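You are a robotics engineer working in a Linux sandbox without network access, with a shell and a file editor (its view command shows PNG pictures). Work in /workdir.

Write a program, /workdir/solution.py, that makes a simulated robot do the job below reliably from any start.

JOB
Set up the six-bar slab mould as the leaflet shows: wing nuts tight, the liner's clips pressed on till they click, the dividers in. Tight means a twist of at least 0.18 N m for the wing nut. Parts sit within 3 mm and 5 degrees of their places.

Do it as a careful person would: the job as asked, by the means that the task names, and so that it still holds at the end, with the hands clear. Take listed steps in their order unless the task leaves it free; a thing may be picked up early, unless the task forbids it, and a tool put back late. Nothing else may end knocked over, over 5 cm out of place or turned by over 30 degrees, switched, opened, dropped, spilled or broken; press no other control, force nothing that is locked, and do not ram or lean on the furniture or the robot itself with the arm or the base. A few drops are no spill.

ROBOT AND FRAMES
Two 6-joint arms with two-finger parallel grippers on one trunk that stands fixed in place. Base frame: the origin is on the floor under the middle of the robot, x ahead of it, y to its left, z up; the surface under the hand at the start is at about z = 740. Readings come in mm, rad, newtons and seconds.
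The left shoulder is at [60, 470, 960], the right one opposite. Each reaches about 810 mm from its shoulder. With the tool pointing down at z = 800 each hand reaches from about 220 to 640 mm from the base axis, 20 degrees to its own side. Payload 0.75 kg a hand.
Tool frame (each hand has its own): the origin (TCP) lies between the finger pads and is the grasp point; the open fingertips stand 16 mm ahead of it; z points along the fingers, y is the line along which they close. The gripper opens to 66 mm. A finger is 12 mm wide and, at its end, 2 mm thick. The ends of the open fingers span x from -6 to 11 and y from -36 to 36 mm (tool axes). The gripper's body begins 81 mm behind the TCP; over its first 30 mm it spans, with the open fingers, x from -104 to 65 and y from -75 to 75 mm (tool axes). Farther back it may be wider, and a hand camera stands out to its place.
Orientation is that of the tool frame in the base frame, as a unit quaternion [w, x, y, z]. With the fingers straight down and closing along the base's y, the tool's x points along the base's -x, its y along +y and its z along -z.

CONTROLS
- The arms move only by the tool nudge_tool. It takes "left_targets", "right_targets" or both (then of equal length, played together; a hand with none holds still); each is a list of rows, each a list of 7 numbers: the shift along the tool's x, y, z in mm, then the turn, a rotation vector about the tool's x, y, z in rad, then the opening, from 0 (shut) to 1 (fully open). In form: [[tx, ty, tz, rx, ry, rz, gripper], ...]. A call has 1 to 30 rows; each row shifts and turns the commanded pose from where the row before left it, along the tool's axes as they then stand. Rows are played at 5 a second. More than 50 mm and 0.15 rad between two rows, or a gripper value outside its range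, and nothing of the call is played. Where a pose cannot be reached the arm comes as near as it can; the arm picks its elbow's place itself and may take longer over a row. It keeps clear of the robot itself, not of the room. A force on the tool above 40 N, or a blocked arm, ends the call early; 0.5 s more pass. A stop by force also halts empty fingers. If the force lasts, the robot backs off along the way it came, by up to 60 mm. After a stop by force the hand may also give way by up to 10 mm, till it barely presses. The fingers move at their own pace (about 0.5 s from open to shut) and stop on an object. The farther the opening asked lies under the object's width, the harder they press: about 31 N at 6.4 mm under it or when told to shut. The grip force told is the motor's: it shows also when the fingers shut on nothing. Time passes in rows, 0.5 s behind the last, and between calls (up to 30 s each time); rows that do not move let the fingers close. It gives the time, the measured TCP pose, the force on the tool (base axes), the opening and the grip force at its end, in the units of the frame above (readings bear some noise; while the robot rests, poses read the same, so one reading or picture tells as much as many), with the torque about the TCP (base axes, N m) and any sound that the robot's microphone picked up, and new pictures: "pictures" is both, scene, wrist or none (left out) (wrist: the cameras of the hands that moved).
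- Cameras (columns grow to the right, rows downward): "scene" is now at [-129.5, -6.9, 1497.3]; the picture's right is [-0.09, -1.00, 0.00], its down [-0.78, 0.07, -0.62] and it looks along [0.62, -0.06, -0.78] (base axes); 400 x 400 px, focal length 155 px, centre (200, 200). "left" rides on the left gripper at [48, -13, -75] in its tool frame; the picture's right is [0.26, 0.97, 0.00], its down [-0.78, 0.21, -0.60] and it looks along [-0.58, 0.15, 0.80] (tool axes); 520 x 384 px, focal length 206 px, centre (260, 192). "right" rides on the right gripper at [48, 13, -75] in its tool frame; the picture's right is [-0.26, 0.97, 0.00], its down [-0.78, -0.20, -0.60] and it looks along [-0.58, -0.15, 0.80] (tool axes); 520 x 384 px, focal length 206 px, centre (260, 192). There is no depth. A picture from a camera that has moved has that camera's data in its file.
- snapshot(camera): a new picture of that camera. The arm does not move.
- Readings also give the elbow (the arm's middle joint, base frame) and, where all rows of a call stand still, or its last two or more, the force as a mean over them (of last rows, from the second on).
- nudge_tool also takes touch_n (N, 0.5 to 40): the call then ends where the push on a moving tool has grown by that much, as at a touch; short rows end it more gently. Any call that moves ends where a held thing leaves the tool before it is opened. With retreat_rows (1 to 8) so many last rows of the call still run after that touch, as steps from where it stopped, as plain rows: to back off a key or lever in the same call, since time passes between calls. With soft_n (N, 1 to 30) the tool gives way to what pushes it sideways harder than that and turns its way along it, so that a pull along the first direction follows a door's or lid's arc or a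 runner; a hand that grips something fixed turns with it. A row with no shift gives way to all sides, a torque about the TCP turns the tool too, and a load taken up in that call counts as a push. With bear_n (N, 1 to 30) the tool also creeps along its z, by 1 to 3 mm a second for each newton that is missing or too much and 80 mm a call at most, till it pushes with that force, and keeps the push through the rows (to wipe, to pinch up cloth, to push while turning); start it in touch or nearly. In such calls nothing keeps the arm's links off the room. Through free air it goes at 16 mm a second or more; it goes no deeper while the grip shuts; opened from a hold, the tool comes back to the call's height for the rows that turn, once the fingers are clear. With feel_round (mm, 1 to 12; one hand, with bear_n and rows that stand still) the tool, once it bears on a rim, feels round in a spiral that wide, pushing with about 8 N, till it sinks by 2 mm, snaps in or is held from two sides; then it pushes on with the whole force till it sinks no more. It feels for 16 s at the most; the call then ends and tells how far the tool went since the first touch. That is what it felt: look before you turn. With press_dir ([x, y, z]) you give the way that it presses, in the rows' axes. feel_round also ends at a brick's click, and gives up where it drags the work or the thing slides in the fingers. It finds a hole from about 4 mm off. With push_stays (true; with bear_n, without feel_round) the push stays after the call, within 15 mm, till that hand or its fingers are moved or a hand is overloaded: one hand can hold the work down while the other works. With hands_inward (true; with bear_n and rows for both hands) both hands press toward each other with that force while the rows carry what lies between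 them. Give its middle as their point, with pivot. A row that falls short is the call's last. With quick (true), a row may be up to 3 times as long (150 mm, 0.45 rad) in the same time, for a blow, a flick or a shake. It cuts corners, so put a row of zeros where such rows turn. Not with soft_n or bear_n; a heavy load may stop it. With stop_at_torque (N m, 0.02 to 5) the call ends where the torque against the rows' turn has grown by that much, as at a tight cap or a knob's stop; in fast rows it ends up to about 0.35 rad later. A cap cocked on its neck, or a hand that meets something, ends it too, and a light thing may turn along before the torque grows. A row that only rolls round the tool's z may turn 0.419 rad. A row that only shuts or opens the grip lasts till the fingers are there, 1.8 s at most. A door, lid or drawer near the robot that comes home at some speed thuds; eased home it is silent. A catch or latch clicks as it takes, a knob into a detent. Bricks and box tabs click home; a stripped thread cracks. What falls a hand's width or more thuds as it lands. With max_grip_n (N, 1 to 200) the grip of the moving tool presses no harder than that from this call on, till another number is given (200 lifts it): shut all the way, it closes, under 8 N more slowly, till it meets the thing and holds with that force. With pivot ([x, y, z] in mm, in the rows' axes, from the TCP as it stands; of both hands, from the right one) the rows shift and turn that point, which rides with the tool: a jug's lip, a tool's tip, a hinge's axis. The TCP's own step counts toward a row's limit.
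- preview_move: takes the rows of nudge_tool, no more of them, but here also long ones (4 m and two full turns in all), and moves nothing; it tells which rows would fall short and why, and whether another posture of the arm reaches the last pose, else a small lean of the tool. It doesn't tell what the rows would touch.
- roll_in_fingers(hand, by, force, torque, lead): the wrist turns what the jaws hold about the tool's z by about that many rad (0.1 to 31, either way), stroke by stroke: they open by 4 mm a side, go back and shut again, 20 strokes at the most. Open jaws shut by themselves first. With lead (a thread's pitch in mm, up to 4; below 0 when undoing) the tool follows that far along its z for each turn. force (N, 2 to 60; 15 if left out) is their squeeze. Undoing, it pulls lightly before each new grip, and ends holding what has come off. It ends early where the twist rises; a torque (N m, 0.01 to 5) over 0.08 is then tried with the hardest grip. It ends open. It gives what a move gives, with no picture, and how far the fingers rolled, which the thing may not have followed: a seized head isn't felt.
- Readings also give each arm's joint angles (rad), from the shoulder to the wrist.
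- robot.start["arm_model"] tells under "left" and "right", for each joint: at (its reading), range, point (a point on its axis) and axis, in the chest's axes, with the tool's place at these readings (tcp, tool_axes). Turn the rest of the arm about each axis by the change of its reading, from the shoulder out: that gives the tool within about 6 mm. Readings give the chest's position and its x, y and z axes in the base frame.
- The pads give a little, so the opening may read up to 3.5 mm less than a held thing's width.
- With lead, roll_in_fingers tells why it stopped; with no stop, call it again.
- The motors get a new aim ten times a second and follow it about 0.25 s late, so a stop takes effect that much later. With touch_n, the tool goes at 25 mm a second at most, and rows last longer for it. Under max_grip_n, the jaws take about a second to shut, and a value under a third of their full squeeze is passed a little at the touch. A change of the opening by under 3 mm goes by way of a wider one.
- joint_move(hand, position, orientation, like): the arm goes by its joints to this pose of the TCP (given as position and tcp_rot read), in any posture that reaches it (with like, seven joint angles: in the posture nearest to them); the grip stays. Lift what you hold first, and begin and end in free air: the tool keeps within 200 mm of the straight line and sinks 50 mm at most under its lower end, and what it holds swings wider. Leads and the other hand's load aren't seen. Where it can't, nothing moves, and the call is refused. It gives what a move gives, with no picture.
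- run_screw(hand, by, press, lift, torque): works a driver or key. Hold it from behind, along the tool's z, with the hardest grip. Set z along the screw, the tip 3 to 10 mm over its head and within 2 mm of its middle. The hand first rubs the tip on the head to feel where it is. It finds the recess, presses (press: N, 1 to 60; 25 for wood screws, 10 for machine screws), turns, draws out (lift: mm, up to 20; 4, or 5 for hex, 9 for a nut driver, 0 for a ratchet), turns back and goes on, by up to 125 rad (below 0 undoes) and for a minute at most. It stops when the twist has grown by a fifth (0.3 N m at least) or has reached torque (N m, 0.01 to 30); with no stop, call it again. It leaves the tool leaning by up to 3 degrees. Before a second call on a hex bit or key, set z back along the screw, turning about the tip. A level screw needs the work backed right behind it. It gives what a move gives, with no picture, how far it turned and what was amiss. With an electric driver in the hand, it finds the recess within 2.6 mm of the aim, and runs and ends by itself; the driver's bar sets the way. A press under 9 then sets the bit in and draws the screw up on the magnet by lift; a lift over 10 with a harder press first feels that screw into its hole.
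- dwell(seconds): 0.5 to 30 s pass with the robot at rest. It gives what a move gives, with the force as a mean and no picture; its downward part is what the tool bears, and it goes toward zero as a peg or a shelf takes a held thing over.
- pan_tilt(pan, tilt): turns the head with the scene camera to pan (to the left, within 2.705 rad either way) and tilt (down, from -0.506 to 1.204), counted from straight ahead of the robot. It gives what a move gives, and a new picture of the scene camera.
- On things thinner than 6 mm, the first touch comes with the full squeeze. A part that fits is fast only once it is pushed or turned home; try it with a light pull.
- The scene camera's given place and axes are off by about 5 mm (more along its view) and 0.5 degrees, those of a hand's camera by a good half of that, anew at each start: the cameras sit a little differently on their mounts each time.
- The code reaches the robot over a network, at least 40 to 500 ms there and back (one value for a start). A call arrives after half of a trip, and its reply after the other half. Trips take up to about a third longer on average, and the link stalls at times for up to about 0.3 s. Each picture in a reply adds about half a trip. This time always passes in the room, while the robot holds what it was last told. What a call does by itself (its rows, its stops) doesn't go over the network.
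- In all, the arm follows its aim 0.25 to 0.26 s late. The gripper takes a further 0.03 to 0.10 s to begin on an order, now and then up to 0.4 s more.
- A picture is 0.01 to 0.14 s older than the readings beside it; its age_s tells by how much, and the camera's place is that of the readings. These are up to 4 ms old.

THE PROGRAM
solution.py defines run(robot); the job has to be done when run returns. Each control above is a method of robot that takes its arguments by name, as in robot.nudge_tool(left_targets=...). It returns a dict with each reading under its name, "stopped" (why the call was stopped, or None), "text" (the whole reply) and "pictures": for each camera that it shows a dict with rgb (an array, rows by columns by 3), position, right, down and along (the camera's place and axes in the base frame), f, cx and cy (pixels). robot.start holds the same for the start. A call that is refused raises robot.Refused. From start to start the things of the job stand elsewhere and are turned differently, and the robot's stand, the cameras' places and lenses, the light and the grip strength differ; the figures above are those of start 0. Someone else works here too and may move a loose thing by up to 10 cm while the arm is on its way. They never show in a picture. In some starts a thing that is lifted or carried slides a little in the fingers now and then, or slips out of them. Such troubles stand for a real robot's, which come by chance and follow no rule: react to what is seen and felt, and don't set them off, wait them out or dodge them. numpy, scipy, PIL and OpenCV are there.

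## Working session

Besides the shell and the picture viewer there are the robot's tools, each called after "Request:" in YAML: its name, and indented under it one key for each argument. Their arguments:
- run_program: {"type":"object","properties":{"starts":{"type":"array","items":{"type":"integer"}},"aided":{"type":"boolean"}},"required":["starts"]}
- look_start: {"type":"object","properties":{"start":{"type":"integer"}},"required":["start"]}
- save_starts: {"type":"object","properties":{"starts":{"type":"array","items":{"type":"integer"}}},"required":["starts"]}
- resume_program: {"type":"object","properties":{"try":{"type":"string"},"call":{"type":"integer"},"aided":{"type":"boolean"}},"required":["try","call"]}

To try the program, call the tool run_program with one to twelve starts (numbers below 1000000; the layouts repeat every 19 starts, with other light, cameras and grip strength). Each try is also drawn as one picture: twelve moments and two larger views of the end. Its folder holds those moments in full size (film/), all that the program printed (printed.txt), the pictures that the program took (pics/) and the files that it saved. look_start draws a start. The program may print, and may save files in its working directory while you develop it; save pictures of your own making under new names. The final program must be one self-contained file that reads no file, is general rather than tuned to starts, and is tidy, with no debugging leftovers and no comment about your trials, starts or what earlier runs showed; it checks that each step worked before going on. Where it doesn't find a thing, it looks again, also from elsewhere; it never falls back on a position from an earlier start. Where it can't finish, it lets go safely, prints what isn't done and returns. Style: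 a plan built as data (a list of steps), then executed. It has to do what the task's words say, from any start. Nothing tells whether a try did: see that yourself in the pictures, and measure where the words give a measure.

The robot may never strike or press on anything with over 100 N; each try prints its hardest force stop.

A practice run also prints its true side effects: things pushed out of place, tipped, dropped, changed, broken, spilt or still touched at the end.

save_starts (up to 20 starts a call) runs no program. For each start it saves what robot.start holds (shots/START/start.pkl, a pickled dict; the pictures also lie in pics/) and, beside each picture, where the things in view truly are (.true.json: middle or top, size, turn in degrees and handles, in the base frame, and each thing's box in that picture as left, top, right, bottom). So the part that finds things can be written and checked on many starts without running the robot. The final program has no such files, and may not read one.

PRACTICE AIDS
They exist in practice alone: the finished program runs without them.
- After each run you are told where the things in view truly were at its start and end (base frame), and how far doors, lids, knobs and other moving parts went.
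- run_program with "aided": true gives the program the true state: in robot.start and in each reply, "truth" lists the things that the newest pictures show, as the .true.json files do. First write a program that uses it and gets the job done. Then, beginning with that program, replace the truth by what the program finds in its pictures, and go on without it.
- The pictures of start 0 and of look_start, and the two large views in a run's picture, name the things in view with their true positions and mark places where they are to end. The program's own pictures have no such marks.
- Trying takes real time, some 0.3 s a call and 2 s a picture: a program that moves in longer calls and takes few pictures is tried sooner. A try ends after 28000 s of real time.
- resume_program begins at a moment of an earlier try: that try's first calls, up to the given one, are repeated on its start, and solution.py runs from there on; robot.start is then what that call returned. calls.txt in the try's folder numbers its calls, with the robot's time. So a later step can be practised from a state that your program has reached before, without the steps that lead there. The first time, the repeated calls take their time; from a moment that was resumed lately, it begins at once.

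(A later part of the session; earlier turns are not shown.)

```bash
cd /workdir && cat src/h_*.py
```

```text
# ---------------------------------------------------------------- choosing grasps

@dataclass(eq=False)
class Grasp:
    pose: np.ndarray  # of the tool, in the part's axes
    width: float
    cost: float
    firm: bool = True  # whether it is good for seating the part, not just for carrying it
    push: float = 0.0  # how hard the fingers bear on the table as they shut
    other: 'Grasp' = None  # what it has become if the fingers stop at that other width

    @property
    def opening(self):
        return min(self.width + 14, FULL_OPENING)


def pinches(tip, yaw, width, leans, cost=0.0, beyond=0.0, **options):
    """Grasps from above, the fingers reaching down to `tip`; the jaws close along y turned by yaw, and lean about it.
    The more they lean, the more of `beyond` they reach past it."""
    return [Grasp(shift(*tip) @ turn(2, yaw + flip) @ shift(-beyond * np.sin(lean * DEGREE), 0, 5 * abs(np.sin(lean * DEGREE)))
                  @ turn(1, np.pi + lean * DEGREE) @ shift(z=-16), width, cost + (lean / 40) ** 2, **options)
            for lean in leans for flip in (0, np.pi)]


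def plate_grasps(places, height, width, cost_per_mm):
    return [grasp for x in places for grasp in pinches((x, 0, height), 0, width, range(-60, 61, 15), abs(x) * cost_per_mm)]


def across_grasps(places, height, thickness, reach, firm=True):
    """Grasps over the whole height of a plate, from either face, with the fingertips `reach` past its middle."""
    return [Grasp(shift(x, -reach * s, height / 2) @ turn(0, s * np.pi / 2) @ turn(1, slant * DEGREE) @ turn(2, flip)
                  @ shift(z=-16), height, 2 + abs(x) / 15 + (slant / 30) ** 2 + 12 / thickness, firm)
            for x, s, slant, flip in product(places, BOTH, (-30, -15, 0, 15, 30), (0, np.pi))]


def round_grasps(centre, axes, width, cost):
    """Grasps for carrying only, from all round the line along which the jaws close: the y of `axes`."""
    return [Grasp(shift(*centre) @ axes @ turn(2, flip) @ turn(1, angle * DEGREE) @ shift(z=past - 16), width, cost + 6 / past, False)
            for angle, flip, past in product(range(0, 360, 10), (0, np.pi), (2.5, 4.5, 7))]


def scoops(pose):
    """Grasps from wing tip to wing tip of a nut that lies on its side, with the fingers' lower corners on the table.
    Where one wing is lower than the other, the finger may pass over it and pinch the raised one."""
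    (x, y, _), rolled = apply(pose, (0, 0, 12.5)), pose[2, 0]
    tilt = np.clip(rolled / 3, -0.06, 0.06)
    corner = inverse(pose) @ shift(x, y, ground(x, y) + 0.5 + 24 * abs(tilt)) @ turn(2, heading(pose)) @ turn(1, -tilt)
    grasps = []
    for s, size in product(BOTH, range(0, 56, 4)):
        for lean, edge in ((size, 5), (-size, -6)):
            tool = (corner @ turn(2, s * np.pi / 2) @ shift(x=edge * np.exp(-size / 13))
                    @ turn(1, np.pi + lean * DEGREE) @ shift(x=edge, z=-16))
            grasps.append(Grasp(tool, 34, 1 + (size / 40) ** 2 + (size * rolled / 5) ** 2, False, 4.0,
                                Grasp(shift(x=11.9 * np.sign(rolled)) @ tool, 12, 0, False)))
    return grasps


def list_grasps(kind):
    if kind is LONG_WALL:
        return plate_grasps((-60, -30, 0, 30, 60), 40, 18, 1 / 15) + across_grasps((-30, -15, 0, 15, 30), 62, 18, 5)
    if kind is END_WALL:
        return plate_grasps((-55, -30, -15, 0, 15, 30, 55), 42, 12, 1 / 30) + across_grasps((-35, 0, 35), 62, 12, 4, False)
    if kind is LONG_DIVIDER:
        return plate_grasps((-55, -12, 0, 12, 55), 38, 3, 1 / 50) + across_grasps((-55, 0, 55), 56, 3, 1, False)
    if kind is SHORT_DIVIDER:
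        return plate_grasps((-35, -20, 20, 35), 38, 3, 1 / 50) + across_grasps((-30, 30), 56, 3, 1, False)
    if kind is LINER:
        leans = range(-45, 46, 15)
        sides = [pinches((x, s * 62, 43), 0, 4, leans, abs(x) / 20) for x in (-25, 0, 25) for s in BOTH]
        ends = [pinches((s * 92, y, 43), np.pi / 2, 4, leans, 4) for y in (-16, 16) for s in BOTH]
        return sum(sides + ends, [])
    if kind is CLIP:
        grasps = (pinches((0, 0, 20.5), np.pi / 2, 31.5, (-60, -56, -52, -46, -38, -30, -15, 0, 15, 30))
                  + pinches((0, 0, 20), 0, 28, (-45, -30, -15, 0, 15, 30), 0.5))
        for grasp in grasps:  # its length and its width look alike
            grasp.other = Grasp(turn(2, np.pi / 2) @ grasp.pose, 59.5 - grasp.width, 0)
        return grasps + round_grasps((0, 0, 21), turn(2, np.pi / 2), 31.5, 2) + round_grasps((0, 0, 21), np.eye(4), 28, 2)
    wings = [grasp for s in BOTH for grasp in pinches((s * 13, 0, 9.5), 0, 2.6, range(-45, 46, 15), 2, firm=False)]
    return (pinches((0, 0, 1.5), 0, 12.6, (-40, -30, -20, -10, 0, 10, 20, 30), beyond=6.5, push=2.0) + wings
            + round_grasps((0, 0, 12.5), turn(2, np.pi / 2), 35, 3))


@lru_cache(maxsize=None)
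def grasps_of(kind):
    """The grasps of a kind of part in which only the fingers touch it."""
    def touches(grasp):
        body = np.vstack([solid.skin(12) for solid in hand_shape(0, 0).solids[6:]])
        return depth_outside(kind.shape, apply(grasp.pose, body)).min() < 4
    return [grasp for grasp in list_grasps(kind) if not touches(grasp)]


@dataclass
class Seat:
    """Where a part is to go: it comes down from `entry` above a goal, and may be let go up to `early` above it.
    The hand must be able to turn it there by `twist` either way."""
    goals: list
    entry: float
    early: float
    twist: float = 0.0


@dataclass
class Move:
    """An arm with a grasp on a part that is at a pose; the part may be let go `early` mm above it."""
    arm: Arm
    grasp: Grasp
    pose: np.ndarray
    cost: float
    early: float = 0.0

    @property
    def tool(self):
        return self.pose @ self.grasp.pose


BACK_OFF = shift(z=-45)
SHOVE = 30.0


def come_to_rest(pose):
    """What becomes of a part that is let go on the board."""
    return settled(pose, 0.0) if pose[2, 2] > 0.75 else pose


def cheapest(moves, count=1):
    return sorted(moves, key=lambda move: move.cost)[:count]


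class Planner:
    """Finds how a part gets to its seat: directly, by setting it down for a new grasp, or from hand to hand."""

    def __init__(self, world, part, shunned=()):
        self.world, self.part, self.shunned = world, part, shunned
        self.terrain, self.grasps = Terrain(world, [part]), grasps_of(part.kind)
        self.leeway = 2.5 * bool(part.holder)  # a real grasp may reach a little deeper than the planned one
        if part.kind is NUT and part.pose[2, 2] < 0.5 and not part.holder:
            self.grasps = self.grasps + scoops(part.pose)

    def reach(self, arm, tools, lift, twisted=()):
        """The cost of working at tool poses, which includes backing off from them, lifting and twisting."""
        joints, cost = arm.solve(tools)
        for near in (tools @ BACK_OFF, shift(z=lift) @ tools, *twisted):
            there, more = arm.solve(near, joints)
            cost = cost + 0.3 * more + np.where(np.abs(there - joints).max(-1) < 0.8, 0, np.inf)
        return cost

    def crowding(self, arm, tool, opening):
        """The cost of having little room round the hand: infinite where there is none."""
        tools = np.array([tool @ shift(z=-back) for back in (0, 15, 45)])
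        for margin, cost in ((2, 0.0), (1, 4.0)):
            if self.terrain.hand_clearance(arm, tools, opening, margin).min() > -self.leeway:
                return cost
        return np.inf

    def candidates(self, arm, grasps, poses, lift, twist=0.0):
        """Moves that are within reach, the cheapest first; obstacles are not yet regarded."""
        holds, places = np.array([grasp.pose for grasp in grasps]), np.reshape(poses, (-1, 1, 4, 4))
        cost = self.reach(arm, places @ holds, lift, [places @ turn(2, s * twist) @ holds for s in BOTH if twist])
        cost += [grasp.cost + 3 * self.shunned.count(grasp) for grasp in grasps]
        order = np.argsort(cost, axis=None)[:np.isfinite(cost).sum()]
        return [Move(arm, grasps[j], poses[i], cost[i, j]) for i, j in zip(*np.unravel_index(order, cost.shape))]

    def picks(self):
        moves = [move for arm in self.world.arms for move in self.candidates(arm, self.grasps, [self.part.pose], 40)]
        for move in moves:
            move.cost += self.crowding(move.arm, move.tool, move.grasp.opening)
        return [move for move in moves if np.isfinite(move.cost)]

    def placings(self, seat, arms, grasps):
        """For each arm, grasp and goal the best move that seats the part."""
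        found, grasps = {}, [grasp for grasp in grasps if grasp.firm]
        for arm, early in product(arms if grasps else (), np.linspace(0, seat.early, int(seat.early / 5) + 1)):
            for goal_number, goal in enumerate(seat.goals):
                for move in self.candidates(arm, grasps, [shift(z=early) @ goal], seat.entry + 8 - early, seat.twist):
                    key, cost = (arm.name, goal_number, move.grasp), move.cost + early / 25 + 40 * norm(goal[:2, 2])
                    least = found[key].cost if key in found else np.inf
                    if cost < least - 0.5:
                        cost += self.crowding(arm, move.tool, min(move.grasp.width + 8, FULL_OPENING))
                        if cost < least:
                            found[key] = Move(arm, move.grasp, goal, cost, early)
        return list(found.values())

    def free_spots(self, rests=None):
        """Poses on the board in which the part would be free: in the given rests, else upright or about to tip so."""
        kind = self.part.kind
        xs, ys = (np.arange(kind.shape.low[i] - 3, kind.shape.high[i] + 5, 4) for i in (0, 1))
        foot = np.column_stack(grid(xs, ys, [10.5]))
        poses = np.array([shift(x, y) @ turn(2, yaw * DEGREE) for x, y, yaw in zip(*grid(
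            (-128, -100, -20, 60), np.arange(-210, 400, 35), np.arange(0, 360, 30)))])
        points = apply(poses, foot)
        poses = poses[(self.terrain.clearance(points, 2) > 0) & (points[..., 0].min(1) > -152)]
        if rests is None:
            angles = (0, -14, 14, -26, 26) if kind.small and self.part.pose[2, 2] < 0.5 else (0,)
            rests = [kind.resting(turn(0, angle * DEGREE)) for angle in angles]
        return (poses[:, None] @ np.array(rests)).reshape(-1, 4, 4)

    def by_table(self, takes, placings, rests=None):
        """The best (cost, take, setting down, placing) with a new grasp on the board in between."""
        spots, best, legs = self.free_spots(rests), [], []
        for ends, poses in ((takes, spots), (placings, np.array([come_to_rest(spot) for spot in spots]).reshape(-1, 4, 4))):
            costs = np.array([self.reach(end.arm, poses @ end.grasp.pose, 40) + end.cost for end in ends])
            for end, cost in zip(ends, costs):
                lowest = apply(poses @ end.grasp.pose, end.arm.shape(end.grasp.opening).points)[..., 2].min(1)
                cost += np.where(lowest > -self.leeway * (ends is takes), 20 * (1 - poses[:, 2, 2]), np.inf)
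            legs.append((ends, poses, costs))
        for spot in np.argsort(sum(costs.min(0) for _, _, costs in legs))[:60]:
            chosen = [next(((costs[i, spot], ends[i]) for i in np.argsort(costs[:, spot])[:12] if np.isfinite(costs[i, spot])
                            and self.crowding(ends[i].arm, poses[spot] @ ends[i].grasp.pose, ends[i].grasp.opening) < 9), None)
                      for ends, poses, costs in legs]
            if all(chosen):
                (first, take), (second, placing) = chosen
                best.append((first + second + 4, take, Move(take.arm, take.grasp, spots[spot], 0), placing))
                if len(best) > 5:
                    break
        return min(best, key=lambda way: way[0], default=None)

    def aside(self, takes):
        """The best way to move a nut that lies on its side to where a hand has room to set it upright."""
        rest = NUT.resting(turn(0, np.copysign(118, self.part.pose[2, 1]) * DEGREE))
        grasps = sorted(scoops(rest), key=lambda grasp: grasp.pose[2, 2])[:6]
        return self.by_table(takes, [Move(arm, grasp, rest, 10 + 30 * (1 + grasp.pose[2, 2]))
                                     for arm, grasp in product(self.world.arms, grasps)], [rest])

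    def parking(self):
        """The best move that sets the held part down on a free spot: upright if possible, else as it is held."""
        arm, as_held = self.part.holder, [self.part.kind.resting(frame(self.part.pose[:3, :3]))]
        for rests, height in ((None, 0), (as_held, 0), (as_held, 8)):
            spots = shift(z=height) @ self.free_spots(rests)
            for move in self.candidates(arm, [Grasp(inverse(self.part.place), arm.opening, 0)], spots, 40)[:200]:
                if self.crowding(arm, move.tool, move.grasp.opening) < 9:
                    return move
        return None

    def press(self, spot):
        """The best move that puts the tips of shut fingers on a spot, their breadth across its x if possible."""
        pokes = [grasp for yaw in range(0, 180, 30) for grasp in pinches(
            (0, 0, 0), yaw * DEGREE, 0, range(-60, 61, 10), abs(yaw - 90) / 45)]
        moves = cheapest([move for arm in self.world.arms for move in self.candidates(arm, pokes, [spot], 40)], 100)
        return next((move for move in moves if self.crowding(move.arm, shift(z=5) @ move.tool, 0) < 9), None)

    def shove(self):
        """The best stroke (arm, tool poses, shift of the part) of shut fingers that gives the part more room."""
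        points, middle, strokes = apply(self.part.pose, self.part.kind.shape.points), self.part.middle, []
        floor, ways = points[:, 2].min(), turn(2, np.arange(0, 360, 30) * DEGREE)
        foot = np.c_[points[:, :2], np.full(len(points), floor + 2.5)]
        around = foot[:, None, None] + ways[:, :3, 0] * np.array([10, 20, 35])[:, None, None]
        pokes = [grasp for yaw in (0, np.pi / 2) for grasp in pinches((0, 0, 0), yaw, 0, range(-45, 46, 15))]
        for way in ways:
            push = SHOVE * way[:3, 0]
            room = np.mean(self.terrain.clearance((around + push)[..., None, :], 0) > 0)
            start = np.r_[middle[:2], floor] - (((middle - points) @ way[:3, 0]).max() + 7) * way[:3, 0]
            step_up = max(-self.terrain.clearance(start[None], 2) - 10, 0)
            if step_up < 11 and self.terrain.clearance(foot + push, 0) > 0 and (middle + push)[0] > min(middle[0] - 1, -120):
                stops = [frame(way[:3, :3], start + offset) for offset in ((step_up + 3.5) * Z, 0.4 * push + 1.5 * Z, 1.3 * push + 1.5 * Z)]
                for move in cheapest([move for arm in self.world.arms for move in self.candidates(arm, pokes, stops[:1], 40)], 20):
                    tools = [stop @ move.grasp.pose for stop in stops]
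                    cost = move.cost + self.crowding(move.arm, tools[0], 0) + self.crowding(move.arm, shift(z=2) @ tools[-1], 0)
                    strokes += [(cost / 50 - room + 0.1 * way[0, 0] * (middle[0] > 100), move.arm, tools, push)] if cost < 99 else []
        return min(strokes, key=lambda stroke: stroke[0])[1:] if strokes else None

    def by_air(self, takes, placings):
        """The best (cost, take, passing on, placing) with the other hand taking over in the air."""
        if not placings:
            return None
        middle = np.mean([arm.base[:3, 3] for arm in self.world.arms], 0)
        poses = np.array([shift(middle[0] + x, middle[1] + y, 150) @ turn(2, yaw * DEGREE) @ turn(0, tilt * DEGREE)
                          for x, y, yaw, tilt in zip(*grid((300, 380), (-100, 0, 100), range(0, 360, 30), (-50, -30, 0, 30, 50)))])
        poses = np.concatenate([poses @ twin for twin in self.part.kind.twins if twin[2, 2] * self.part.pose[2, 2] > -0.5])
        costs = [np.array([self.reach(end.arm, poses @ end.grasp.pose, 10) + end.cost for end in ends])
                 for ends in (takes, placings)]
        total = costs[0][:, None] + costs[1] + 3 * (1 - np.abs(poses[:, 2, 2]))
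        total[np.equal.outer([end.arm.side for end in takes], [end.arm.side for end in placings])] = np.inf
        best = total.min(2)
        for i, j in zip(*np.unravel_index(np.argsort(best, axis=None)[:min(1500, np.isfinite(best).sum())], best.shape)):
            if self.side_by_side(takes[i].grasp, placings[j].grasp):
                for k in np.argsort(total[i, j])[:3]:
                    if np.isfinite(total[i, j, k]) and self.arms_clear(poses[k], takes[i], placings[j]):
                        return total[i, j, k] + 6, takes[i], Move(placings[j].arm, placings[j].grasp, poses[k], 0), placings[j]
        return None

    def relays(self, placings):
        """Holds of the other arm from which the part can be passed on for one of the best placings."""
        return [Move(self.world.other(move.arm), grasp, move.pose, move.cost + grasp.cost + 8)
                for move in cheapest(placings, 2) for grasp in cheapest(self.grasps, 50) if self.side_by_side(grasp, move.grasp)]

    def arms_clear(self, pose, *moves):
        """Whether both arms can hold the part at this pose."""
        clouds = [move.arm.cloud(move.arm.solve(pose @ move.grasp.pose)[0]) for move in moves]
        return min(self.terrain.clearance(cloud, 2) for cloud in clouds) > 5 and all(
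            cKDTree(a).query(b[-len(FOREARM_SKIN):])[0].min() > 50 for a, b in (clouds, clouds[::-1]))

    @staticmethod
    def side_by_side(first, second):
        """Whether two hands can hold a part with these grasps at once."""
        between = inverse(first.pose) @ second.pose
        if norm(between[:3, 3]) < 25:
            return False
        points = hand_shape(round(second.opening), 0).skin(10)
        points = np.vstack([apply(between @ shift(z=-back), points) for back in (0, 40)])
        return np.isinf(hand_tree(round(first.opening)).query(points, distance_upper_bound=12)[0]).all()

    def way(self, seat):
        """(cost, take, stop on the way or None, placing); `take` is the present grasp if the part is in a hand."""
        part, placings = self.part, self.placings(seat, self.world.arms, self.grasps)
        if part.holder:
            firm = bool(part.holder.grasp and part.holder.grasp.firm)
            takes = [Move(part.holder, Grasp(inverse(part.place), part.holder.opening, 0, firm), part.pose, 0)]
            direct = [(takes[0], move) for move in self.placings(seat, [part.holder], [takes[0].grasp])]
        else:
            takes = self.picks()
            direct = [(take, move) for take, move in product(takes, placings) if take.arm is move.arm and take.grasp is move.grasp]
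        ways = [(take.cost + move.cost, take, None, move) for take, move in direct]
        if takes and placings and min((way[0] for way in ways), default=np.inf) > cheapest(placings)[0].cost + 7:
            takes, placings = cheapest(takes, 80), cheapest(placings, 40)
            if part.kind in (END_WALL, LINER, NUT, CLIP):
                ways.append(self.by_table(takes, placings))
            if part.kind is NUT and part.pose[2, 2] < 0.5 and not any(ways):
                ways.append(self.aside(takes))
            if part.kind not in (NUT, CLIP):
                ways.append(self.by_air(takes, placings))
                if not any(ways):
                    ways.append(self.by_air(takes, self.relays(placings)))
        return min(filter(None, ways), key=lambda way: way[0], default=None)


@lru_cache(maxsize=None)
def hand_tree(opening):
    return cKDTree(hand_shape(opening, 0).skin(5))
```

```bash
cd /workdir && sed -n 1,330p src/i_*.py
```

```text
# ---------------------------------------------------------------- handling parts

IN_FINGERS = spread((1.5, 0.3, 1.5), (1.0, 1.5, 0.7))  # of a part just grasped, in the tool's axes
SLIPPED = spread((3.0, 0.1, 3.0), (0.3, 4.0, 0.3))
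NUDGED = spread((5, 5, 1), (2, 2, 6))
SETTLING, JAMMED, SLID = spread((1, 1, 1.5), 0.7), spread((0.5, 0.5, 6), (2, 2, 0.5)), spread((0.5, 4, 3), 2)
SEATED, ON_STUD = spread((0.8, 0.8, 0.1), (0.1, 0.1, 0.4)), spread((0.5, 0.5, 0.3), (0.5, 0.5, 10))
TIGHT = 0.45  # N m as read, with the wrist's friction
START_TWIST = 20 * DEGREE
CLIP_SKEWS = [shift(z=17) @ turn(2, yaw * DEGREE) @ turn(0, tilt * DEGREE) @ shift(z=-17)  # they lengthen the arm's reach
              for yaw, tilt in ((0, 0), (3, 3), (-3, -3), (4.5, 6), (-4.5, -6), (5.5, 10), (-5.5, -10))]
FORK_LIFT, PITCH, MAX_STROKES = 23.0, 1.0, 30
FORK_PLAY, STROKE_END = 45.0, -113.0  # degrees of the wrist's roll


def foot_points(kind, pose):
    """The corners of the face of a part's box that is lowest in this pose, in the part's axes."""
    corners = np.array(list(product(*zip(kind.shape.low, kind.shape.high))))
    return corners[np.argsort(apply(pose, corners)[:, 2])[:4]]


def rolled(arm, posture, rolls):
    """The posture with the wrist at each of these rolls, in degrees; a falling roll does a nut up."""
    return [np.r_[posture[:5], arm.side * roll * DEGREE] for roll in rolls]


def roll_of(arm):
    return arm.side * arm.joints[5] / DEGREE


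def astride(arm, posture, nut_pose, least):
    """The first roll from `least` on at which the wings of a nut lie along the gap between the fingers."""
    rolls = least + np.arange(0, 180, 2)
    tools = arm.base @ arm.links(np.array(rolled(arm, posture, rolls)) + arm.offsets)[6]
    return rolls[np.abs(tools[:, :3, 1] @ nut_pose[:3, 0]).argmin()]


class Handler(Finder):
    """Takes parts, carries them and lets them go."""

    def __init__(self, robot):
        super().__init__(robot)
        self.shunned = []  # grasps that have failed

    def glide(self, arm, tools, step=20.0, **options):
        return self.play(arm, self.straight(arm, tools, step), **options)

    def go_near(self, arm, tool, standoff, **options):
        """Travels to a standoff from which the hand can go straight to a tool pose."""
        return self.travel(arm, arm.solve(standoff, arm.solve(tool)[0])[0], **options)

    def widest(self, arm, tool, least):
        """The widest opening for which there is room: it gives the camera the best view."""
        terrain = Terrain(self.world)
        return FULL_OPENING if terrain.clearance(apply(tool, arm.shape(FULL_OPENING).skin(5)), 2) > 0 else least

    def line_up(self, part, move):
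        """Brings the open fingers before a part, and makes sure by sight that it is there."""
        arm, grasp, sightings = move.arm, move.grasp, part.sightings
        standoff = shift(z=-4 - min(part.kind.shape.radius, 24))
        if not part.holder:
            part.slack = about_middle(part.kind, part.pose, NUDGED)
        for _ in range(2):
            tool = part.pose @ grasp.pose
            self.go_near(arm, tool, tool @ BACK_OFF, grip=self.widest(arm, tool @ BACK_OFF, grasp.opening), look=True)
            if part.sightings > sightings or part.holder:
                break
            self.circle(part.middle, (150, 200) if part.kind.small else (220, 280), 35, 2)
            note('second look', part.kind.name, part.sightings - sightings)
            if part.sightings == sightings:
                self.world.lose(part)
                raise Trouble('the %s is not where it was' % part.kind.name)
        for _ in range(4):
            self.glide(arm, [part.pose @ grasp.pose @ standoff], grip=grasp.opening, look=True)
            miss = to_vector(inverse(part.pose @ grasp.pose) @ arm.tool())
            if abs(miss[1]) + 8 * norm(miss[3:]) < (grasp.opening - grasp.width) / 2 - 0.8 and abs(miss[0]) < 3:
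                break

    def close_on(self, part, move):
        """Shuts the fingers on a part that stands somewhere or is held by the other hand."""
        arm, grasp = move.arm, move.grasp
        self.line_up(part, move)
        part.inspected = bool(part.holder)
        self.glide(arm, [part.pose @ grasp.pose], step=8, push=grasp.push, rest=1)
        miss = to_vector(inverse(arm.tool()) @ part.pose @ grasp.pose)
        if abs(miss[2]) > 6:
            raise Trouble('the fingers do not get round the %s' % part.kind.name)
        self.play(arm, [None], grip=0, rest=2)
        note('took', part.kind.name, np.degrees([np.arccos(part.pose[2, 2]), np.arcsin(part.pose[2, 0])]).round(), arm.name, 'w', grasp.width, arm.opening, grasp.firm, 'lean', np.degrees(np.arccos(-arm.tool()[2, 2])), miss[:3])
        grasp = min(filter(None, (grasp, grasp.other)), key=lambda grasp: abs(grasp.width - 0.9 - arm.opening))
        if not max(grasp.width - 3.7, grasp.width / 3) < arm.opening < grasp.width + 2:
            self.let_go(arm, move.grasp.opening)
            raise Trouble('the fingers missed the %s' % part.kind.name)
        place = from_vector(miss * (1, 0, 1, 0, 1, 0)) @ inverse(grasp.pose)
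        self.world.put(part, arm.tool() @ place, in_part_axes(IN_FINGERS, place), arm)
        arm.grasp, part.inspected, part.slack = grasp, True, in_part_axes(2 * SLIPPED, place)

    def take(self, part, move):
        """Grasps a part and lifts it, or has the other hand let it go."""
        arm, giver = move.arm, part.holder
        self.shunned.append(move.grasp)
        self.close_on(part, move)
        part.refusals = 0
        if giver:
            self.let_go(giver, min(giver.opening + 20, FULL_OPENING))
            self.look(arm)
        else:
            self.glide(arm, [shift(z=rise) @ arm.tool() for rise in (6, 40)], look=True)
        self.shunned.pop()
        if part.misses:
            note('held not seen', part.kind.name)

    def shove(self, part):
        """Pushes a part that cannot be grasped to where there is more room; tells whether it could."""
        stroke = Planner(self.world, part).shove()
        if stroke:
            arm, tools, push = stroke
            note('shove', part.kind.name, part.middle, push)
            self.go_near(arm, tools[0], shift(z=30) @ tools[0], grip=0, look=True)
            self.glide(arm, tools + [frame(None, 35 * Z - 0.2 * push) @ tools[-1]], step=6)
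            self.world.put(part, frame(None, push) @ part.pose, about_middle(part.kind, part.pose, NUDGED))
            self.world.jolt()
            part.inspected = False
        return bool(stroke)

    def withdraw(self, arm):
        """Gets a hand, with what it holds, out from among things."""
        if not arm.held and Terrain(self.world).clearance(arm.cloud(arm.joints, 8), 2) < 10:
            self.let_go(arm, min(max(arm.opening, arm.grip) + 6, FULL_OPENING))
        for _ in range(5):
            if Terrain(self.world).clearance(arm.cloud(arm.joints, 8), 2) < 10:
                self.glide(arm, [shift(z=25) @ arm.tool()], step=8)

    def put_away(self, arm):
        """Sets the held part down on a free spot, to be looked for and grasped anew."""
        part = arm.held
        move = Planner(self.world, part).parking()
        if move:
            self.set_down(move)
            self.world.lose(part)

    def stand_back(self):
        for arm in self.world.arms:
            with suppress(Trouble, self.robot.Refused):
                if arm.held:
                    self.put_away(arm)
                self.park(arm)

    def let_go(self, arm, opening):
        """Opens the fingers and backs away, rising as it does so if something stands behind the hand."""
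        self.play(arm, [None], grip=opening, rest=1)
        tool, terrain = arm.tool(), Terrain(self.world)
        ends = [shift(z=rise) @ tool @ shift(z=-back) for back, rise in ((45, 0), (35, 12), (28, 25))]
        end = max(ends, key=lambda end: min(terrain.hand_clearance(arm, end, opening, 2), 5))
        self.glide(arm, [tool @ shift(z=-8), end])

    def release(self, arm, covariance):
        """Takes the strain off the held part, opens the fingers and backs away."""
        part = arm.held
        self.play(arm, [arm.joints], push=6 * (part.kind is CLIP and self.clicked), rest=1)
        self.world.put(part, part.pose, covariance)
        self.let_go(arm, min(arm.opening + 10, FULL_OPENING))

    def set_down(self, move):
        arm, part = move.arm, move.arm.held
        tool = move.pose @ inverse(part.place)
        self.go_near(arm, tool, shift(z=35) @ tool, look=True)
        tool = move.pose @ inverse(part.place)
        self.glide(arm, [shift(z=8) @ tool, shift(z=-1.5) @ tool], step=8, rest=1)
        self.release(arm, spread((1.5, 1.5, 0.3), (0.5, 0.5, 3)))
        part.place, part.inspected = come_to_rest(part.pose), False

    def hand_over(self, part, move):
        giver = part.holder
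        tool = move.pose @ inverse(part.place)
        self.go_near(giver, tool, tool, look=True)
        self.take(part, move)

    def watch(self, arm, target, later):
        """Brings the other hand's camera to see a point from the side, clear of this arm's `later` tool poses."""
        other, terrain = self.world.other(arm), Terrain(self.world)
        joints, cost, directions = self.viewpoints(other, target, (170, 220, 270, 320))
        distances = norm(other.tool(joints)[:, :3, 3] - target)
        cost += 4 * np.abs(directions @ unit(arm.camera()[:3, 3] - target)) + 3 * directions[:, 2] + distances / 40
        body = cKDTree(arm.cloud(np.array([arm.joints] + self.straight(arm, later, 30))).reshape(-1, 3))
        hand = cKDTree(apply(arm.tool(), arm.shape().skin(12)))
        for index in np.argsort(cost)[:1200]:
            sight = target + np.outer(np.arange(30, 160, 10), directions[index])
            if terrain.clearance(sight, 0) > 0 and self.apart(sight, hand, 18):
                cloud = other.cloud(joints[index], 12, FULL_OPENING)
                if terrain.clearance(cloud, 2) > 12 and self.apart(cloud, body, 45):
                    stops = self.route(other, joints[index])
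                    if stops:
                        with suppress(Trouble):
                            self.follow(other, stops, grip=FULL_OPENING, look=True)
                            return other
        return None


class Fitter(Handler):
    """Fits parts into the mould. The methods that carry out a step return its part."""

    def __init__(self, robot):
        super().__init__(robot)
        self.eyes = []  # the hands whose cameras are on the work, its holder first
        self.begin()

    def begin(self):
        """Starts afresh from where the pictures so far put the board."""
        self.world = World(self.robot.start, find_board(self.pictures))
        self.world.read(self.reply)
        self.base = self.guide = self.world.add(BASE, shift(BASE_X), spread((0.7, 0.7, 0.05), (0.02, 0.02, 0.3)))
        self.base.goal, self.base.seated = np.eye(4), True

    def mould(self):
        """The pose of the base, as the part has it that guides the present one."""
        return settled(self.guide.pose @ inverse(self.guide.goal), 0.0)

    def recover(self, anew):
        """After a trouble: frees the hands, puts away what they hold if so told, and looks for what is missing."""
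        self.world.jolt()
        self.eyes = []
        for arm in 2 * self.world.arms:
            with suppress(Trouble, self.robot.Refused):
                self.withdraw(arm)
        with suppress(Trouble, self.robot.Refused):
            for arm in self.world.arms:
                if arm.held and (not arm.grasp or anew and arm.held.kind not in (LONG_DIVIDER, SHORT_DIVIDER)):
                    self.put_away(arm)
            while self.world.missing:
                part = self.world.missing.pop()
                in_seat = [] if part.goal is None else [shift(z=height) @ self.mould() @ part.goal for height in (0, 7)]
                self.seek(part, in_seat + [part.pose])

    def find_parts(self, _):
        for arm in self.world.arms:
            self.park(arm)
        self.pictures.append(self.robot.snapshot(camera='scene')['pictures']['scene'])
        self.begin()
        note('board', inverse(self.world.arms[0].base @ inverse(self.world.arms[0].shoulder))[:2, 3] - BOARDS[layout()])
        self.explore()

    def seat_of(self, step):
        *origin, yaw = step.place
        place = self.mould() @ shift(*origin)
        if yaw is None:
            return Seat([place @ turn(2, angle * DEGREE) for angle in range(0, 360, 15)], step.entry, step.early, START_TWIST)
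        skews = CLIP_SKEWS if step.kind is CLIP else [np.eye(4)]
        return Seat([place @ skew @ turn(2, yaw * DEGREE) @ twin for skew in skews for twin in step.kind.twins], step.entry, step.early)

    def loose(self, step):
        return [part for part in self.world.parts if part.kind is step.kind and not part.seated]

    def bring(self, step):
        """Gets a part for a step into a hand that can seat it; returns that hand's move."""
        for _ in range(15):
            held = [arm.held for arm in self.world.arms if arm.held]
            seat = apply(self.seat_of(step).goals[0], step.kind.shape.centre)
            stuck = [part for part in self.loose(step) if norm(part.middle - seat) < 40]
            parts = held or stuck or self.loose(step)
            ways = [(Planner(self.world, part, self.shunned).way(self.seat_of(step)), part) for part in parts]
            way, part = min(ways, key=lambda way: way[0][0] if way[0] else 1e3 + way[1].inspected, default=(None, None))
            if part and part.kind.small and not part.inspected:
                self.inspect(part)
            elif not way:
                if part and not held and self.shove(part):
                    continue
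                if not held:
                    self.explore()
                raise Trouble('no %s can be brought to its place' % step.kind.name)
            else:
                _, take, stop, placing = way
                if not part.holder:
                    self.take(part, take)
                    if stuck:
                        self.withdraw(take.arm)
                elif not stop:
                    return placing
                elif stop.arm is part.holder:
                    self.set_down(stop)
                else:
                    self.hand_over(part, stop)
        raise Trouble('the %s does not get into the right hand' % step.kind.name)

    def misfit(self, part):
        """How far each corner of a part's foot is from its place."""
        goal = self.mould() @ part.goal
        points = foot_points(part.kind, goal)
        return apply(part.pose, points) - apply(goal, points)

    def over_goal(self, arm, height):
        """The tool pose that holds the part `height` above its place."""
        return shift(z=height) @ self.mould() @ arm.held.goal @ inverse(arm.held.place)

    def align(self, height, tolerance):
        """Brings the held part to a height over its place, by sight."""
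        arm = self.eyes[0]
        for _ in range(3):
            self.glide(arm, [self.over_goal(arm, height)], look=True)
            for watcher in self.eyes[1:]:
                self.look(watcher)
            misfit = self.misfit(arm.held) - height * Z
            if np.abs(misfit[:, :2]).max() < tolerance:
                break
        note('align', misfit.mean(0), np.abs(misfit).max(0), arm.held.misses)

    def stir(self, arm, height, radius):
        """Rubs the held part round on what bears it, so that it drops into its seat."""
        part, phases = arm.held, np.arange(1, 23) * 0.85
        swing = np.minimum(radius / part.kind.shape.radius, 2 * DEGREE)
        goal, tools = shift(z=height) @ self.mould() @ part.goal, []
        for size, phase in zip(np.minimum(0.4 + phases / 12, 1), phases):
            tools.append(shift(*size * radius * np.array([np.cos(phase), np.sin(phase)])) @ goal
                         @ turn(2, size * swing * np.sin(0.62 * phase)) @ inverse(part.place))
        self.glide(arm, tools + [self.over_goal(arm, height)], rest=1)

    def depth(self, part):
        """How high the highest corner of the held part's foot is over its place, by sight."""
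        self.world.loosen(part, in_part_axes(SLIPPED / 4, part.place))
        for eye in self.eyes:
            self.look(eye)
        note('depth', self.misfit(part)[[0, 3]], part.misses)
        return self.misfit(part)[:, 2].max()

    def approach(self, step, move):
        """Carries the held part over its place."""
        arm, part = move.arm, move.arm.held
        note('approach', arm.name, 'early', move.early, 'lean', np.degrees(np.arccos(-move.tool[2, 2])), 'cost', move.cost)
```

```bash
cd /workdir && sed -n 330,660p src/i_*.py
```

```text
        note('approach', arm.name, 'early', move.early, 'lean', np.degrees(np.arccos(-move.tool[2, 2])), 'cost', move.cost)
        part.goal, self.eyes = inverse(self.mould()) @ move.pose, [arm]
        self.world.loosen(part, in_part_axes(SLIPPED / 4, part.place))
        self.go_near(arm, self.over_goal(arm, move.early), self.over_goal(arm, step.entry + 20), look=True)

    def second_eye(self, step, move):
        """Has the other hand watch the held part go in, if there is room for it."""
        lowest = self.over_goal(move.arm, move.early)
        target = apply(move.pose, foot_points(step.kind, move.pose)).mean(0) + step.entry * Z
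        self.eyes[1:] = filter(None, [self.watch(move.arm, target, [lowest, lowest @ BACK_OFF])])
        note('watcher', len(self.eyes))

    def enter(self, step, move):
        """Lowers the held part into the mouth of its seat."""
        arm, dip = move.arm, 9 if step.kind is CLIP else 7
        self.approach(step, move)
        for attempt in range(5):
            if attempt == (0 if step.kind in PLATES else 1):
                self.second_eye(step, move)
            self.align(step.entry + 4, 1.0 if step.kind is CLIP else 1.2)
            self.glide(arm, [self.over_goal(arm, step.entry - dip)], step=3, rest=1)
            if self.depth(arm.held) < step.entry - dip / 2:
                return
            self.stir(arm, step.entry - dip, 2.0)
            if self.depth(arm.held) < step.entry - dip / 2:
                return
        raise Trouble('the %s does not go in' % step.kind.name)

    def height_of(self, part):
        """How far a part that was left in its seat stands proud of it, by sight; infinite if it is not there."""
        self.world.put(part, self.mould() @ part.goal, about_middle(part.kind, self.mould() @ part.goal, SETTLING))
        part.slack = about_middle(part.kind, part.pose, SLID if part.kind is CLIP else JAMMED)
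        sightings = part.sightings
        for eye in self.eyes:
            self.look(eye)
        if part.sightings == sightings:
            self.circle(part.middle, (200, 250), 35, 2)
        note('left at', self.misfit(part)[[0, 3]], part.misses, truth_of(ROBOT, part.kind, part.middle))
        part.slack = None
        return np.inf if part.sightings == sightings else np.abs(self.misfit(part)[:, 2]).max()

    def press_down(self, part, force):
        """Presses on the higher end of a part with the tips of shut fingers."""
        shape, goal = part.kind.shape, self.mould() @ part.goal
        top = goal[2, 3] + LINER_FLOOR if part.kind is LINER else apply(goal, shape.points)[:, 2].max()
        spot = settled(goal, top) @ shift(np.clip(20 * part.pose[2, 0], -0.5, 0.5) * shape.high[0])
        move = Planner(self.world, part).press(spot)
        if move is None:
            raise Trouble('no hand can press on the %s' % part.kind.name)
        arm, proud = move.arm, max(self.misfit(part)[:, 2].max(), 0)
        self.go_near(arm, move.tool, shift(z=proud + 25 + 55 * (part.kind is LINER)) @ move.tool, grip=0, look=True)
        self.glide(arm, [shift(z=proud + 3) @ move.tool, move.tool], step=5)
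        self.play(arm, [arm.solve(move.tool, arm.joints)[0]] * 3, push=np.linspace(0, force, 4)[1:], rest=2)
        self.glide(arm, [shift(z=12) @ move.tool, shift(z=40 + 40 * (part.kind is LINER)) @ move.tool])
        self.play(arm, [None], grip=FULL_OPENING)
        self.eyes = [arm]

    def leave(self, part):
        """Lets a part go in its seat, and presses on it till it is all the way down and, if it is a clip, has clicked."""
        if part.holder:
            self.release(part.holder, SETTLING)
        for force in (12, 22, 32, None):
            proud = self.height_of(part)
            if np.isinf(proud):
                self.world.lose(part)
                raise Trouble('the %s is not in its place' % part.kind.name)
            if self.clicked if part.kind is CLIP else proud < 2.2:
                self.world.put(part, self.mould() @ part.goal, about_middle(part.kind, part.pose, SEATED))
                part.seated, self.clicked = True, False
                self.world.jolt()
                return part
            if force:
                self.press_down(part, force)
        part.refusals += 1
        raise Trouble('the %s does not go all the way down' % part.kind.name)

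    def in_seat(self, step):
        """The part that is in the seat of this step without being home, if there is one and pressing may yet help."""
        leeway, patience = ((5, 25), 2) if step.kind is CLIP else (5, 1)
        for part, goal in product(self.loose(step), self.seat_of(step).goals[:len(step.kind.twins)]):
            misfit = apply(part.pose, part.kind.shape.points) - apply(goal, part.kind.shape.points)
            if not part.holder and part.refusals < patience and (np.abs(misfit[:, :2]) < leeway).all() and (
                    misfit[:, 2].min() < step.entry - 6):
                part.goal = inverse(self.mould()) @ goal
                return part
        return None

    def insert(self, step):
        self.guide = next((part for part in self.world.parts if part.seated and part.kind is step.guide), self.base)
        part = self.in_seat(step)
        if not part:
            move = self.bring(step)
            arm, part, caught = move.arm, move.arm.held, max(step.entry - 22, move.early)
            self.enter(step, move)
            self.glide(arm, [self.over_goal(arm, caught)], step=5, rest=1)
            if self.depth(part) > (caught + step.entry) / 2:
                raise Trouble('the %s sticks in the mouth of its seat' % part.kind.name)
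            self.glide(arm, [self.over_goal(arm, move.early - 1)], step=8, rest=1)
            note('down', self.misfit(part)[[0, 3]])
        return self.leave(part)

    def clip_on(self, step):
        self.guide, seat = self.base, self.seat_of(step)
        clip = self.in_seat(step)
        if clip and self.clicked:
            return self.leave(clip)
        if clip:
            self.take_hold(clip, seat)
        else:
            move = self.bring(step)
            clip = move.arm.held
            self.enter(step, move)
        self.snap_on(clip.holder)
        clip.goal = min((inverse(self.mould()) @ goal for goal in seat.goals[:2]), key=lambda goal: np.abs(goal - clip.goal).sum())
        return self.leave(clip)

    def take_hold(self, clip, seat):
        """Grasps a clip that is on the wall already."""
        moves = Planner(self.world, clip, self.shunned).placings(seat, self.world.arms, grasps_of(CLIP))
        moves = cheapest([move for move in moves if move.pose[1, 0] * clip.pose[1, 0] > 0])
        if not moves:
            clip.refusals += 1
            raise Trouble('no hand can take hold of the clip')
        grasp = Grasp(inverse(self.mould() @ clip.goal) @ moves[0].tool, moves[0].grasp.width, 0)
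        self.close_on(clip, Move(moves[0].arm, grasp, clip.pose, 0))
        self.eyes = [clip.holder]

    def snap_on(self, arm):
        """Presses the held clip down; till it clicks it is slid to and fro along the wall, and pressed again."""
        def offset():
            return (arm.held.middle - apply(self.mould() @ arm.held.goal, CLIP.shape.centre))[1]
        for force in (9, 16):
            if not self.clicked:
                self.glide(arm, [self.over_goal(arm, 0)], step=4, push=force, rest=2)
                note('press', force, offset(), self.misfit(arm.held)[[0, 3]], self.clicked, truth_of(ROBOT, CLIP, arm.held.middle))
        askew = arm.held.goal[2, 2] < 0.998  # so it cannot click before it is let go
        for target in [(0, 1.5, -1.5)[arm.held.refusals % 3]] if askew else -np.sign(offset()) * np.array([3, -3, 5.5, -5.5, 0]):
            side, lead = np.sign(target - offset()), 2.5
            while not self.clicked and side * (target - offset()) > 0.7 and lead < 14:
                before = offset()
                self.glide(arm, [shift(y=before + side * lead) @ self.over_goal(arm, 0)], rest=1)
                self.play(arm, [arm.joints], push=14, rest=2)
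                lead += 2 * (side * (offset() - before) < 1)
                note('slide', float(target), lead, offset(), self.clicked, truth_of(ROBOT, CLIP, arm.held.middle))

    def on_stud(self, step):
        """The nut that sits on the stud of this step already, if one does."""
        for nut in self.loose(step):
            x, y, height = apply(inverse(self.mould()), nut.pose[:3, 3]) - step.place[:3]
            if not nut.holder and np.hypot(x, y) < 2.5 and height < step.entry + 1 and nut.pose[2, 2] > 0.98:
                nut.goal, nut.seated = shift(*step.place[:3]), True
                return nut
        return None

    def start_nut(self, step):
        """Turns a nut on the tip of its stud, till a light pull shows that the thread has caught."""
        self.guide = self.base
        nut = self.on_stud(step)
        if nut:
            return nut
        move = self.bring(step)
        arm, nut = move.arm, move.arm.held
        self.approach(step, move)
        first, last = (nut.goal @ turn(2, s * START_TWIST) for s in BOTH)
        for attempt in range(5):
            if attempt == 1:
                self.second_eye(step, move)
            nut.goal = first
            self.align(step.entry + 3, 0.9)
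            self.glide(arm, [self.over_goal(arm, step.entry - 1)], step=2, rest=1)
            nut.goal = last
            self.glide(arm, [self.over_goal(arm, step.entry - 1)], push=6, rest=1)
            pressed = nut.middle[2]
            self.glide(arm, [self.over_goal(arm, step.entry + 5)], step=2, push=-2.5, rest=1)
            note('pull', nut.middle[2] - pressed, pressed, self.misfit(nut).mean(0))
            if nut.middle[2] - pressed < 4 and norm(self.misfit(nut).mean(0)[:2]) < 3:
                self.glide(arm, [self.over_goal(arm, step.entry - 1)], step=4)
                self.release(arm, ON_STUD)
                nut.place, nut.seated = shift(z=step.entry - 2) @ self.mould() @ nut.goal, True
                return nut
            self.world.loosen(nut, in_part_axes(SLIPPED, nut.place))
        raise Trouble('the thread of the wing nut does not catch')

    def fork(self, arm, seat, lean, height, back=0.0):
        """The posture with the open fingers to both sides of the hub of a nut that is `height` above its seat.
        It aims at the top of the wings, so that the rising finger drives: the sinking one would climb its wing."""
        away = seat - arm.base[:3, 3]
        tips, wings = max(height + 5, 3.5 + 12.7 * np.sin(lean)), height + 15
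        tool = (frame(None, seat + wings * Z) @ turn(2, np.arctan2(away[1], away[0])) @ turn(1, np.pi - lean)
                @ shift(z=(wings - tips) / np.cos(lean) - 16 - back))
        return arm.solve(tool)

    def fit_nut(self, nut, views):
        """The pose in which the views show a nut on its stud, if they do."""
        seat, others = self.mould() @ nut.goal, self.world.things([nut])
        fits = [fit_shape(views, NUT.shape, shift(z=height) @ seat @ turn(2, yaw * DEGREE), spread((1, 1, 2), (1, 1, 12)), others)
                for yaw in range(0, 180, 30) for height in (1, 5)]
        fit = max(filter(None, fits), key=lambda fit: fit.share, default=None)
        note('nut', fit and fit.share * 100, fit and fit.count, fit and fit.pose[:3, 3] - seat[:3, 3], fit and heading(fit.pose) / DEGREE, truth_of(ROBOT, NUT, nut.middle))
        return fit.pose if fit and fit.share > 0.6 else None

    def see_nut(self, nut, view):
        """Finds by sight how a nut sits on its stud, if need be from other sides too; returns its pose."""
        pose = self.fit_nut(nut, [view])
        if pose is None:
            pose = self.fit_nut(nut, self.circle(nut.middle, (130, 170), 35, 2))
        if pose is None:
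            self.world.lose(nut)
            raise Trouble('the wing nut does not show on its stud')
        return pose

    def wring(self, arm, posture):
        """Rolls the wrist on in small steps while the twist is high; tells whether it has become that of a tight nut."""
        start = roll_of(arm)
        for step in range(1, 9):
            with suppress(Trouble):  # the wings prise at the fingers, which can pass for a grip being lost
                self.play(arm, rolled(arm, posture, [max(start - 6 * step, -168)]), rest=2)
            note('wring', arm.twist * 100, arm.joints[5] / DEGREE)
            if abs(arm.twist) > TIGHT or step > 2 and abs(arm.twist) < 0.2:
                break
        return abs(arm.twist) > TIGHT

    def stroke(self, arm, deep, end, step):
        """Rolls the wrist to an angle, unless the nut becomes tight on the way; tells whether it did."""
        for _ in range(3):
            with suppress(Trouble):
                if arm.aim is None:
                    self.sync(arm, arm.joints)
                met = self.roll(arm, arm.side * end * DEGREE, step, 0.3)
                note('roll', arm.twist * 100, met, roll_of(arm), arm.tool()[:3, 3] - arm.tool(deep)[:3, 3])
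                if (met or abs(arm.twist) > 0.25) and self.wring(arm, deep):
                    return True
            if roll_of(arm) < end + 15:
                break
        return False

    def lower_fork(self, arm, high, low, roll, gap):
        """Lowers the fingers to both sides of the wings; tells whether they got there."""
        down = rolled(arm, low, [roll])
        lead_in = rolled(arm, high, np.linspace(roll_of(arm), roll, int(abs(roll - roll_of(arm)) / 22) + 2)[1:])
        for path in (lead_in + rolled(arm, (high + low) / 2, [roll]), []):
            self.play(arm, path + down + [None, None] + down, grip=gap + 4)
            miss = (arm.tool() - arm.tool(low))[:3, 3]
            note('down', miss)
            if miss[2] > 7:
                return False
            arm.trim(down[0])
            if norm(miss) < 3:
                break
        arm.grip = gap
        return True

    def run_down(self, arm, nut, lean):
        """Turns a nut by half turns, with the fingers as a fork round its hub, till it is tight.
        After each one it looks how far the nut has followed; where it may be seated, the fork reaches deeper."""
        gap, behind = 14.5 + 12 * np.sin(lean), 0.0
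        for _ in range(MAX_STROKES):
            seat = apply(self.mould(), nut.goal[:3, 3])
            height = nut.pose[2, 3] - seat[2]
            deep, low, high = (self.fork(arm, seat, lean, height, back)[0] for back in (-9 * np.sin(lean), 0, FORK_LIFT))
            begin = free = astride(arm, low, nut.pose, -20)
            note('stroke', float(height), begin, float(behind))
            if self.lower_fork(arm, high, low, begin, gap):
                if lean > 8 * DEGREE and (behind > 30 or height < 0.7):
                    self.play(arm, rolled(arm, low, [begin - 15]) + rolled(arm, deep, [begin - 30]))
                    if self.stroke(arm, deep, begin - 85, 0.2):
                        return
                    with suppress(Trouble):
                        self.play(arm, rolled(arm, low, [roll_of(arm)]))
                if self.stroke(arm, deep, STROKE_END, 0.41 if height > 1.2 else 0.2):
                    return
                free = min(roll_of(arm) + FORK_PLAY, begin)
            nut.place = nut.place @ turn(2, heading(arm.tool(rolled(arm, low, [free])[0])) - heading(nut.pose))
            pose = self.fit_nut(nut, [self.lift_fork(arm, low, high, free)])
            pose = nut.pose if pose is None else pose
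            behind = astride(arm, low, pose, free - 30) - free
            self.world.put(nut, settled(pose, seat[2] + max(height - PITCH * max(begin - free - behind, 0) / 360, 0)), ON_STUD)
        raise Trouble('the wing nut does not come down')

    def lift_fork(self, arm, low, high, free):
        """Rolls back from the wings, lifts the fingers and winds the wrist up again; returns the view from there."""
        with suppress(Trouble):
            self.play(arm, rolled(arm, low, ((roll_of(arm) + free) / 2, free)) + rolled(arm, (low + high) / 2, [free]), grip=arm.grip + 4)
        self.world.jolt()
        return self.play(arm, rolled(arm, high, np.linspace(free, 112, 9)), grip=40, look=True)

    def tighten(self, step):
        self.guide, seat = self.base, apply(self.base.pose, step.place[:3])
        nut = min((part for part in self.world.parts if part.kind is NUT and part.seated), key=lambda part: norm(part.middle - seat))
        arm, lean = min(product(self.world.arms, np.arange(0, 40, 2) * DEGREE),
                        key=lambda choice: self.fork(choice[0], seat, choice[1], 3)[1] + (choice[1] / (14 * DEGREE)) ** 2)
        above, level = self.fork(arm, seat, lean, 6, FORK_LIFT + 10)[0], nut.pose[2, 3]
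        note('fork', arm.name, lean / DEGREE)
        view = self.travel(arm, np.r_[above[:5], 0], grip=FULL_OPENING, look=True)
        self.world.put(nut, settled(self.see_nut(nut, view), level), ON_STUD)
        if effort(arm.joints - np.r_[above[:5], 0]) > 30:
            self.travel(arm, np.r_[above[:5], 0])
        self.run_down(arm, nut, lean)
        self.let_go(arm, 30)
        self.world.jolt()
        pose = self.see_nut(nut, *self.circle(nut.middle, (130, 170), 60, 1))
        self.world.put(nut, settled(pose, np.clip(pose[2, 3], seat[2], seat[2] + 6)), ON_STUD)
        if pose[2, 3] > seat[2] + 3:
            raise Trouble('the wing nut is not down yet')
        return nut

    def review(self, _):
        """Looks at the finished mould: every part has to show in its place."""
        sightings = {part: part.sightings for part in self.world.parts if part.seated}
        self.circle(self.base.middle, (230, 280), 25, 3)
        for part, before in sightings.items():
            if part.sightings == before:
                self.circle(part.middle, (140, 180), 35, 3)
            note('review', part.kind.name, part.sightings - before, np.abs(self.misfit(part)).max(0), part.misses, truth_of(ROBOT, part.kind, part.middle))
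            if part.sightings == before and part is not self.base:
                self.world.lose(part)
                raise Trouble('the %s does not show in its place' % part.kind.name)
            if part.kind is CLIP and self.clicks < STOCK[CLIP]:
                self.press_down(part, 22)
                self.clicked = False
        if self.clicks < STOCK[CLIP]:
            raise Trouble('a clip has come off')
```

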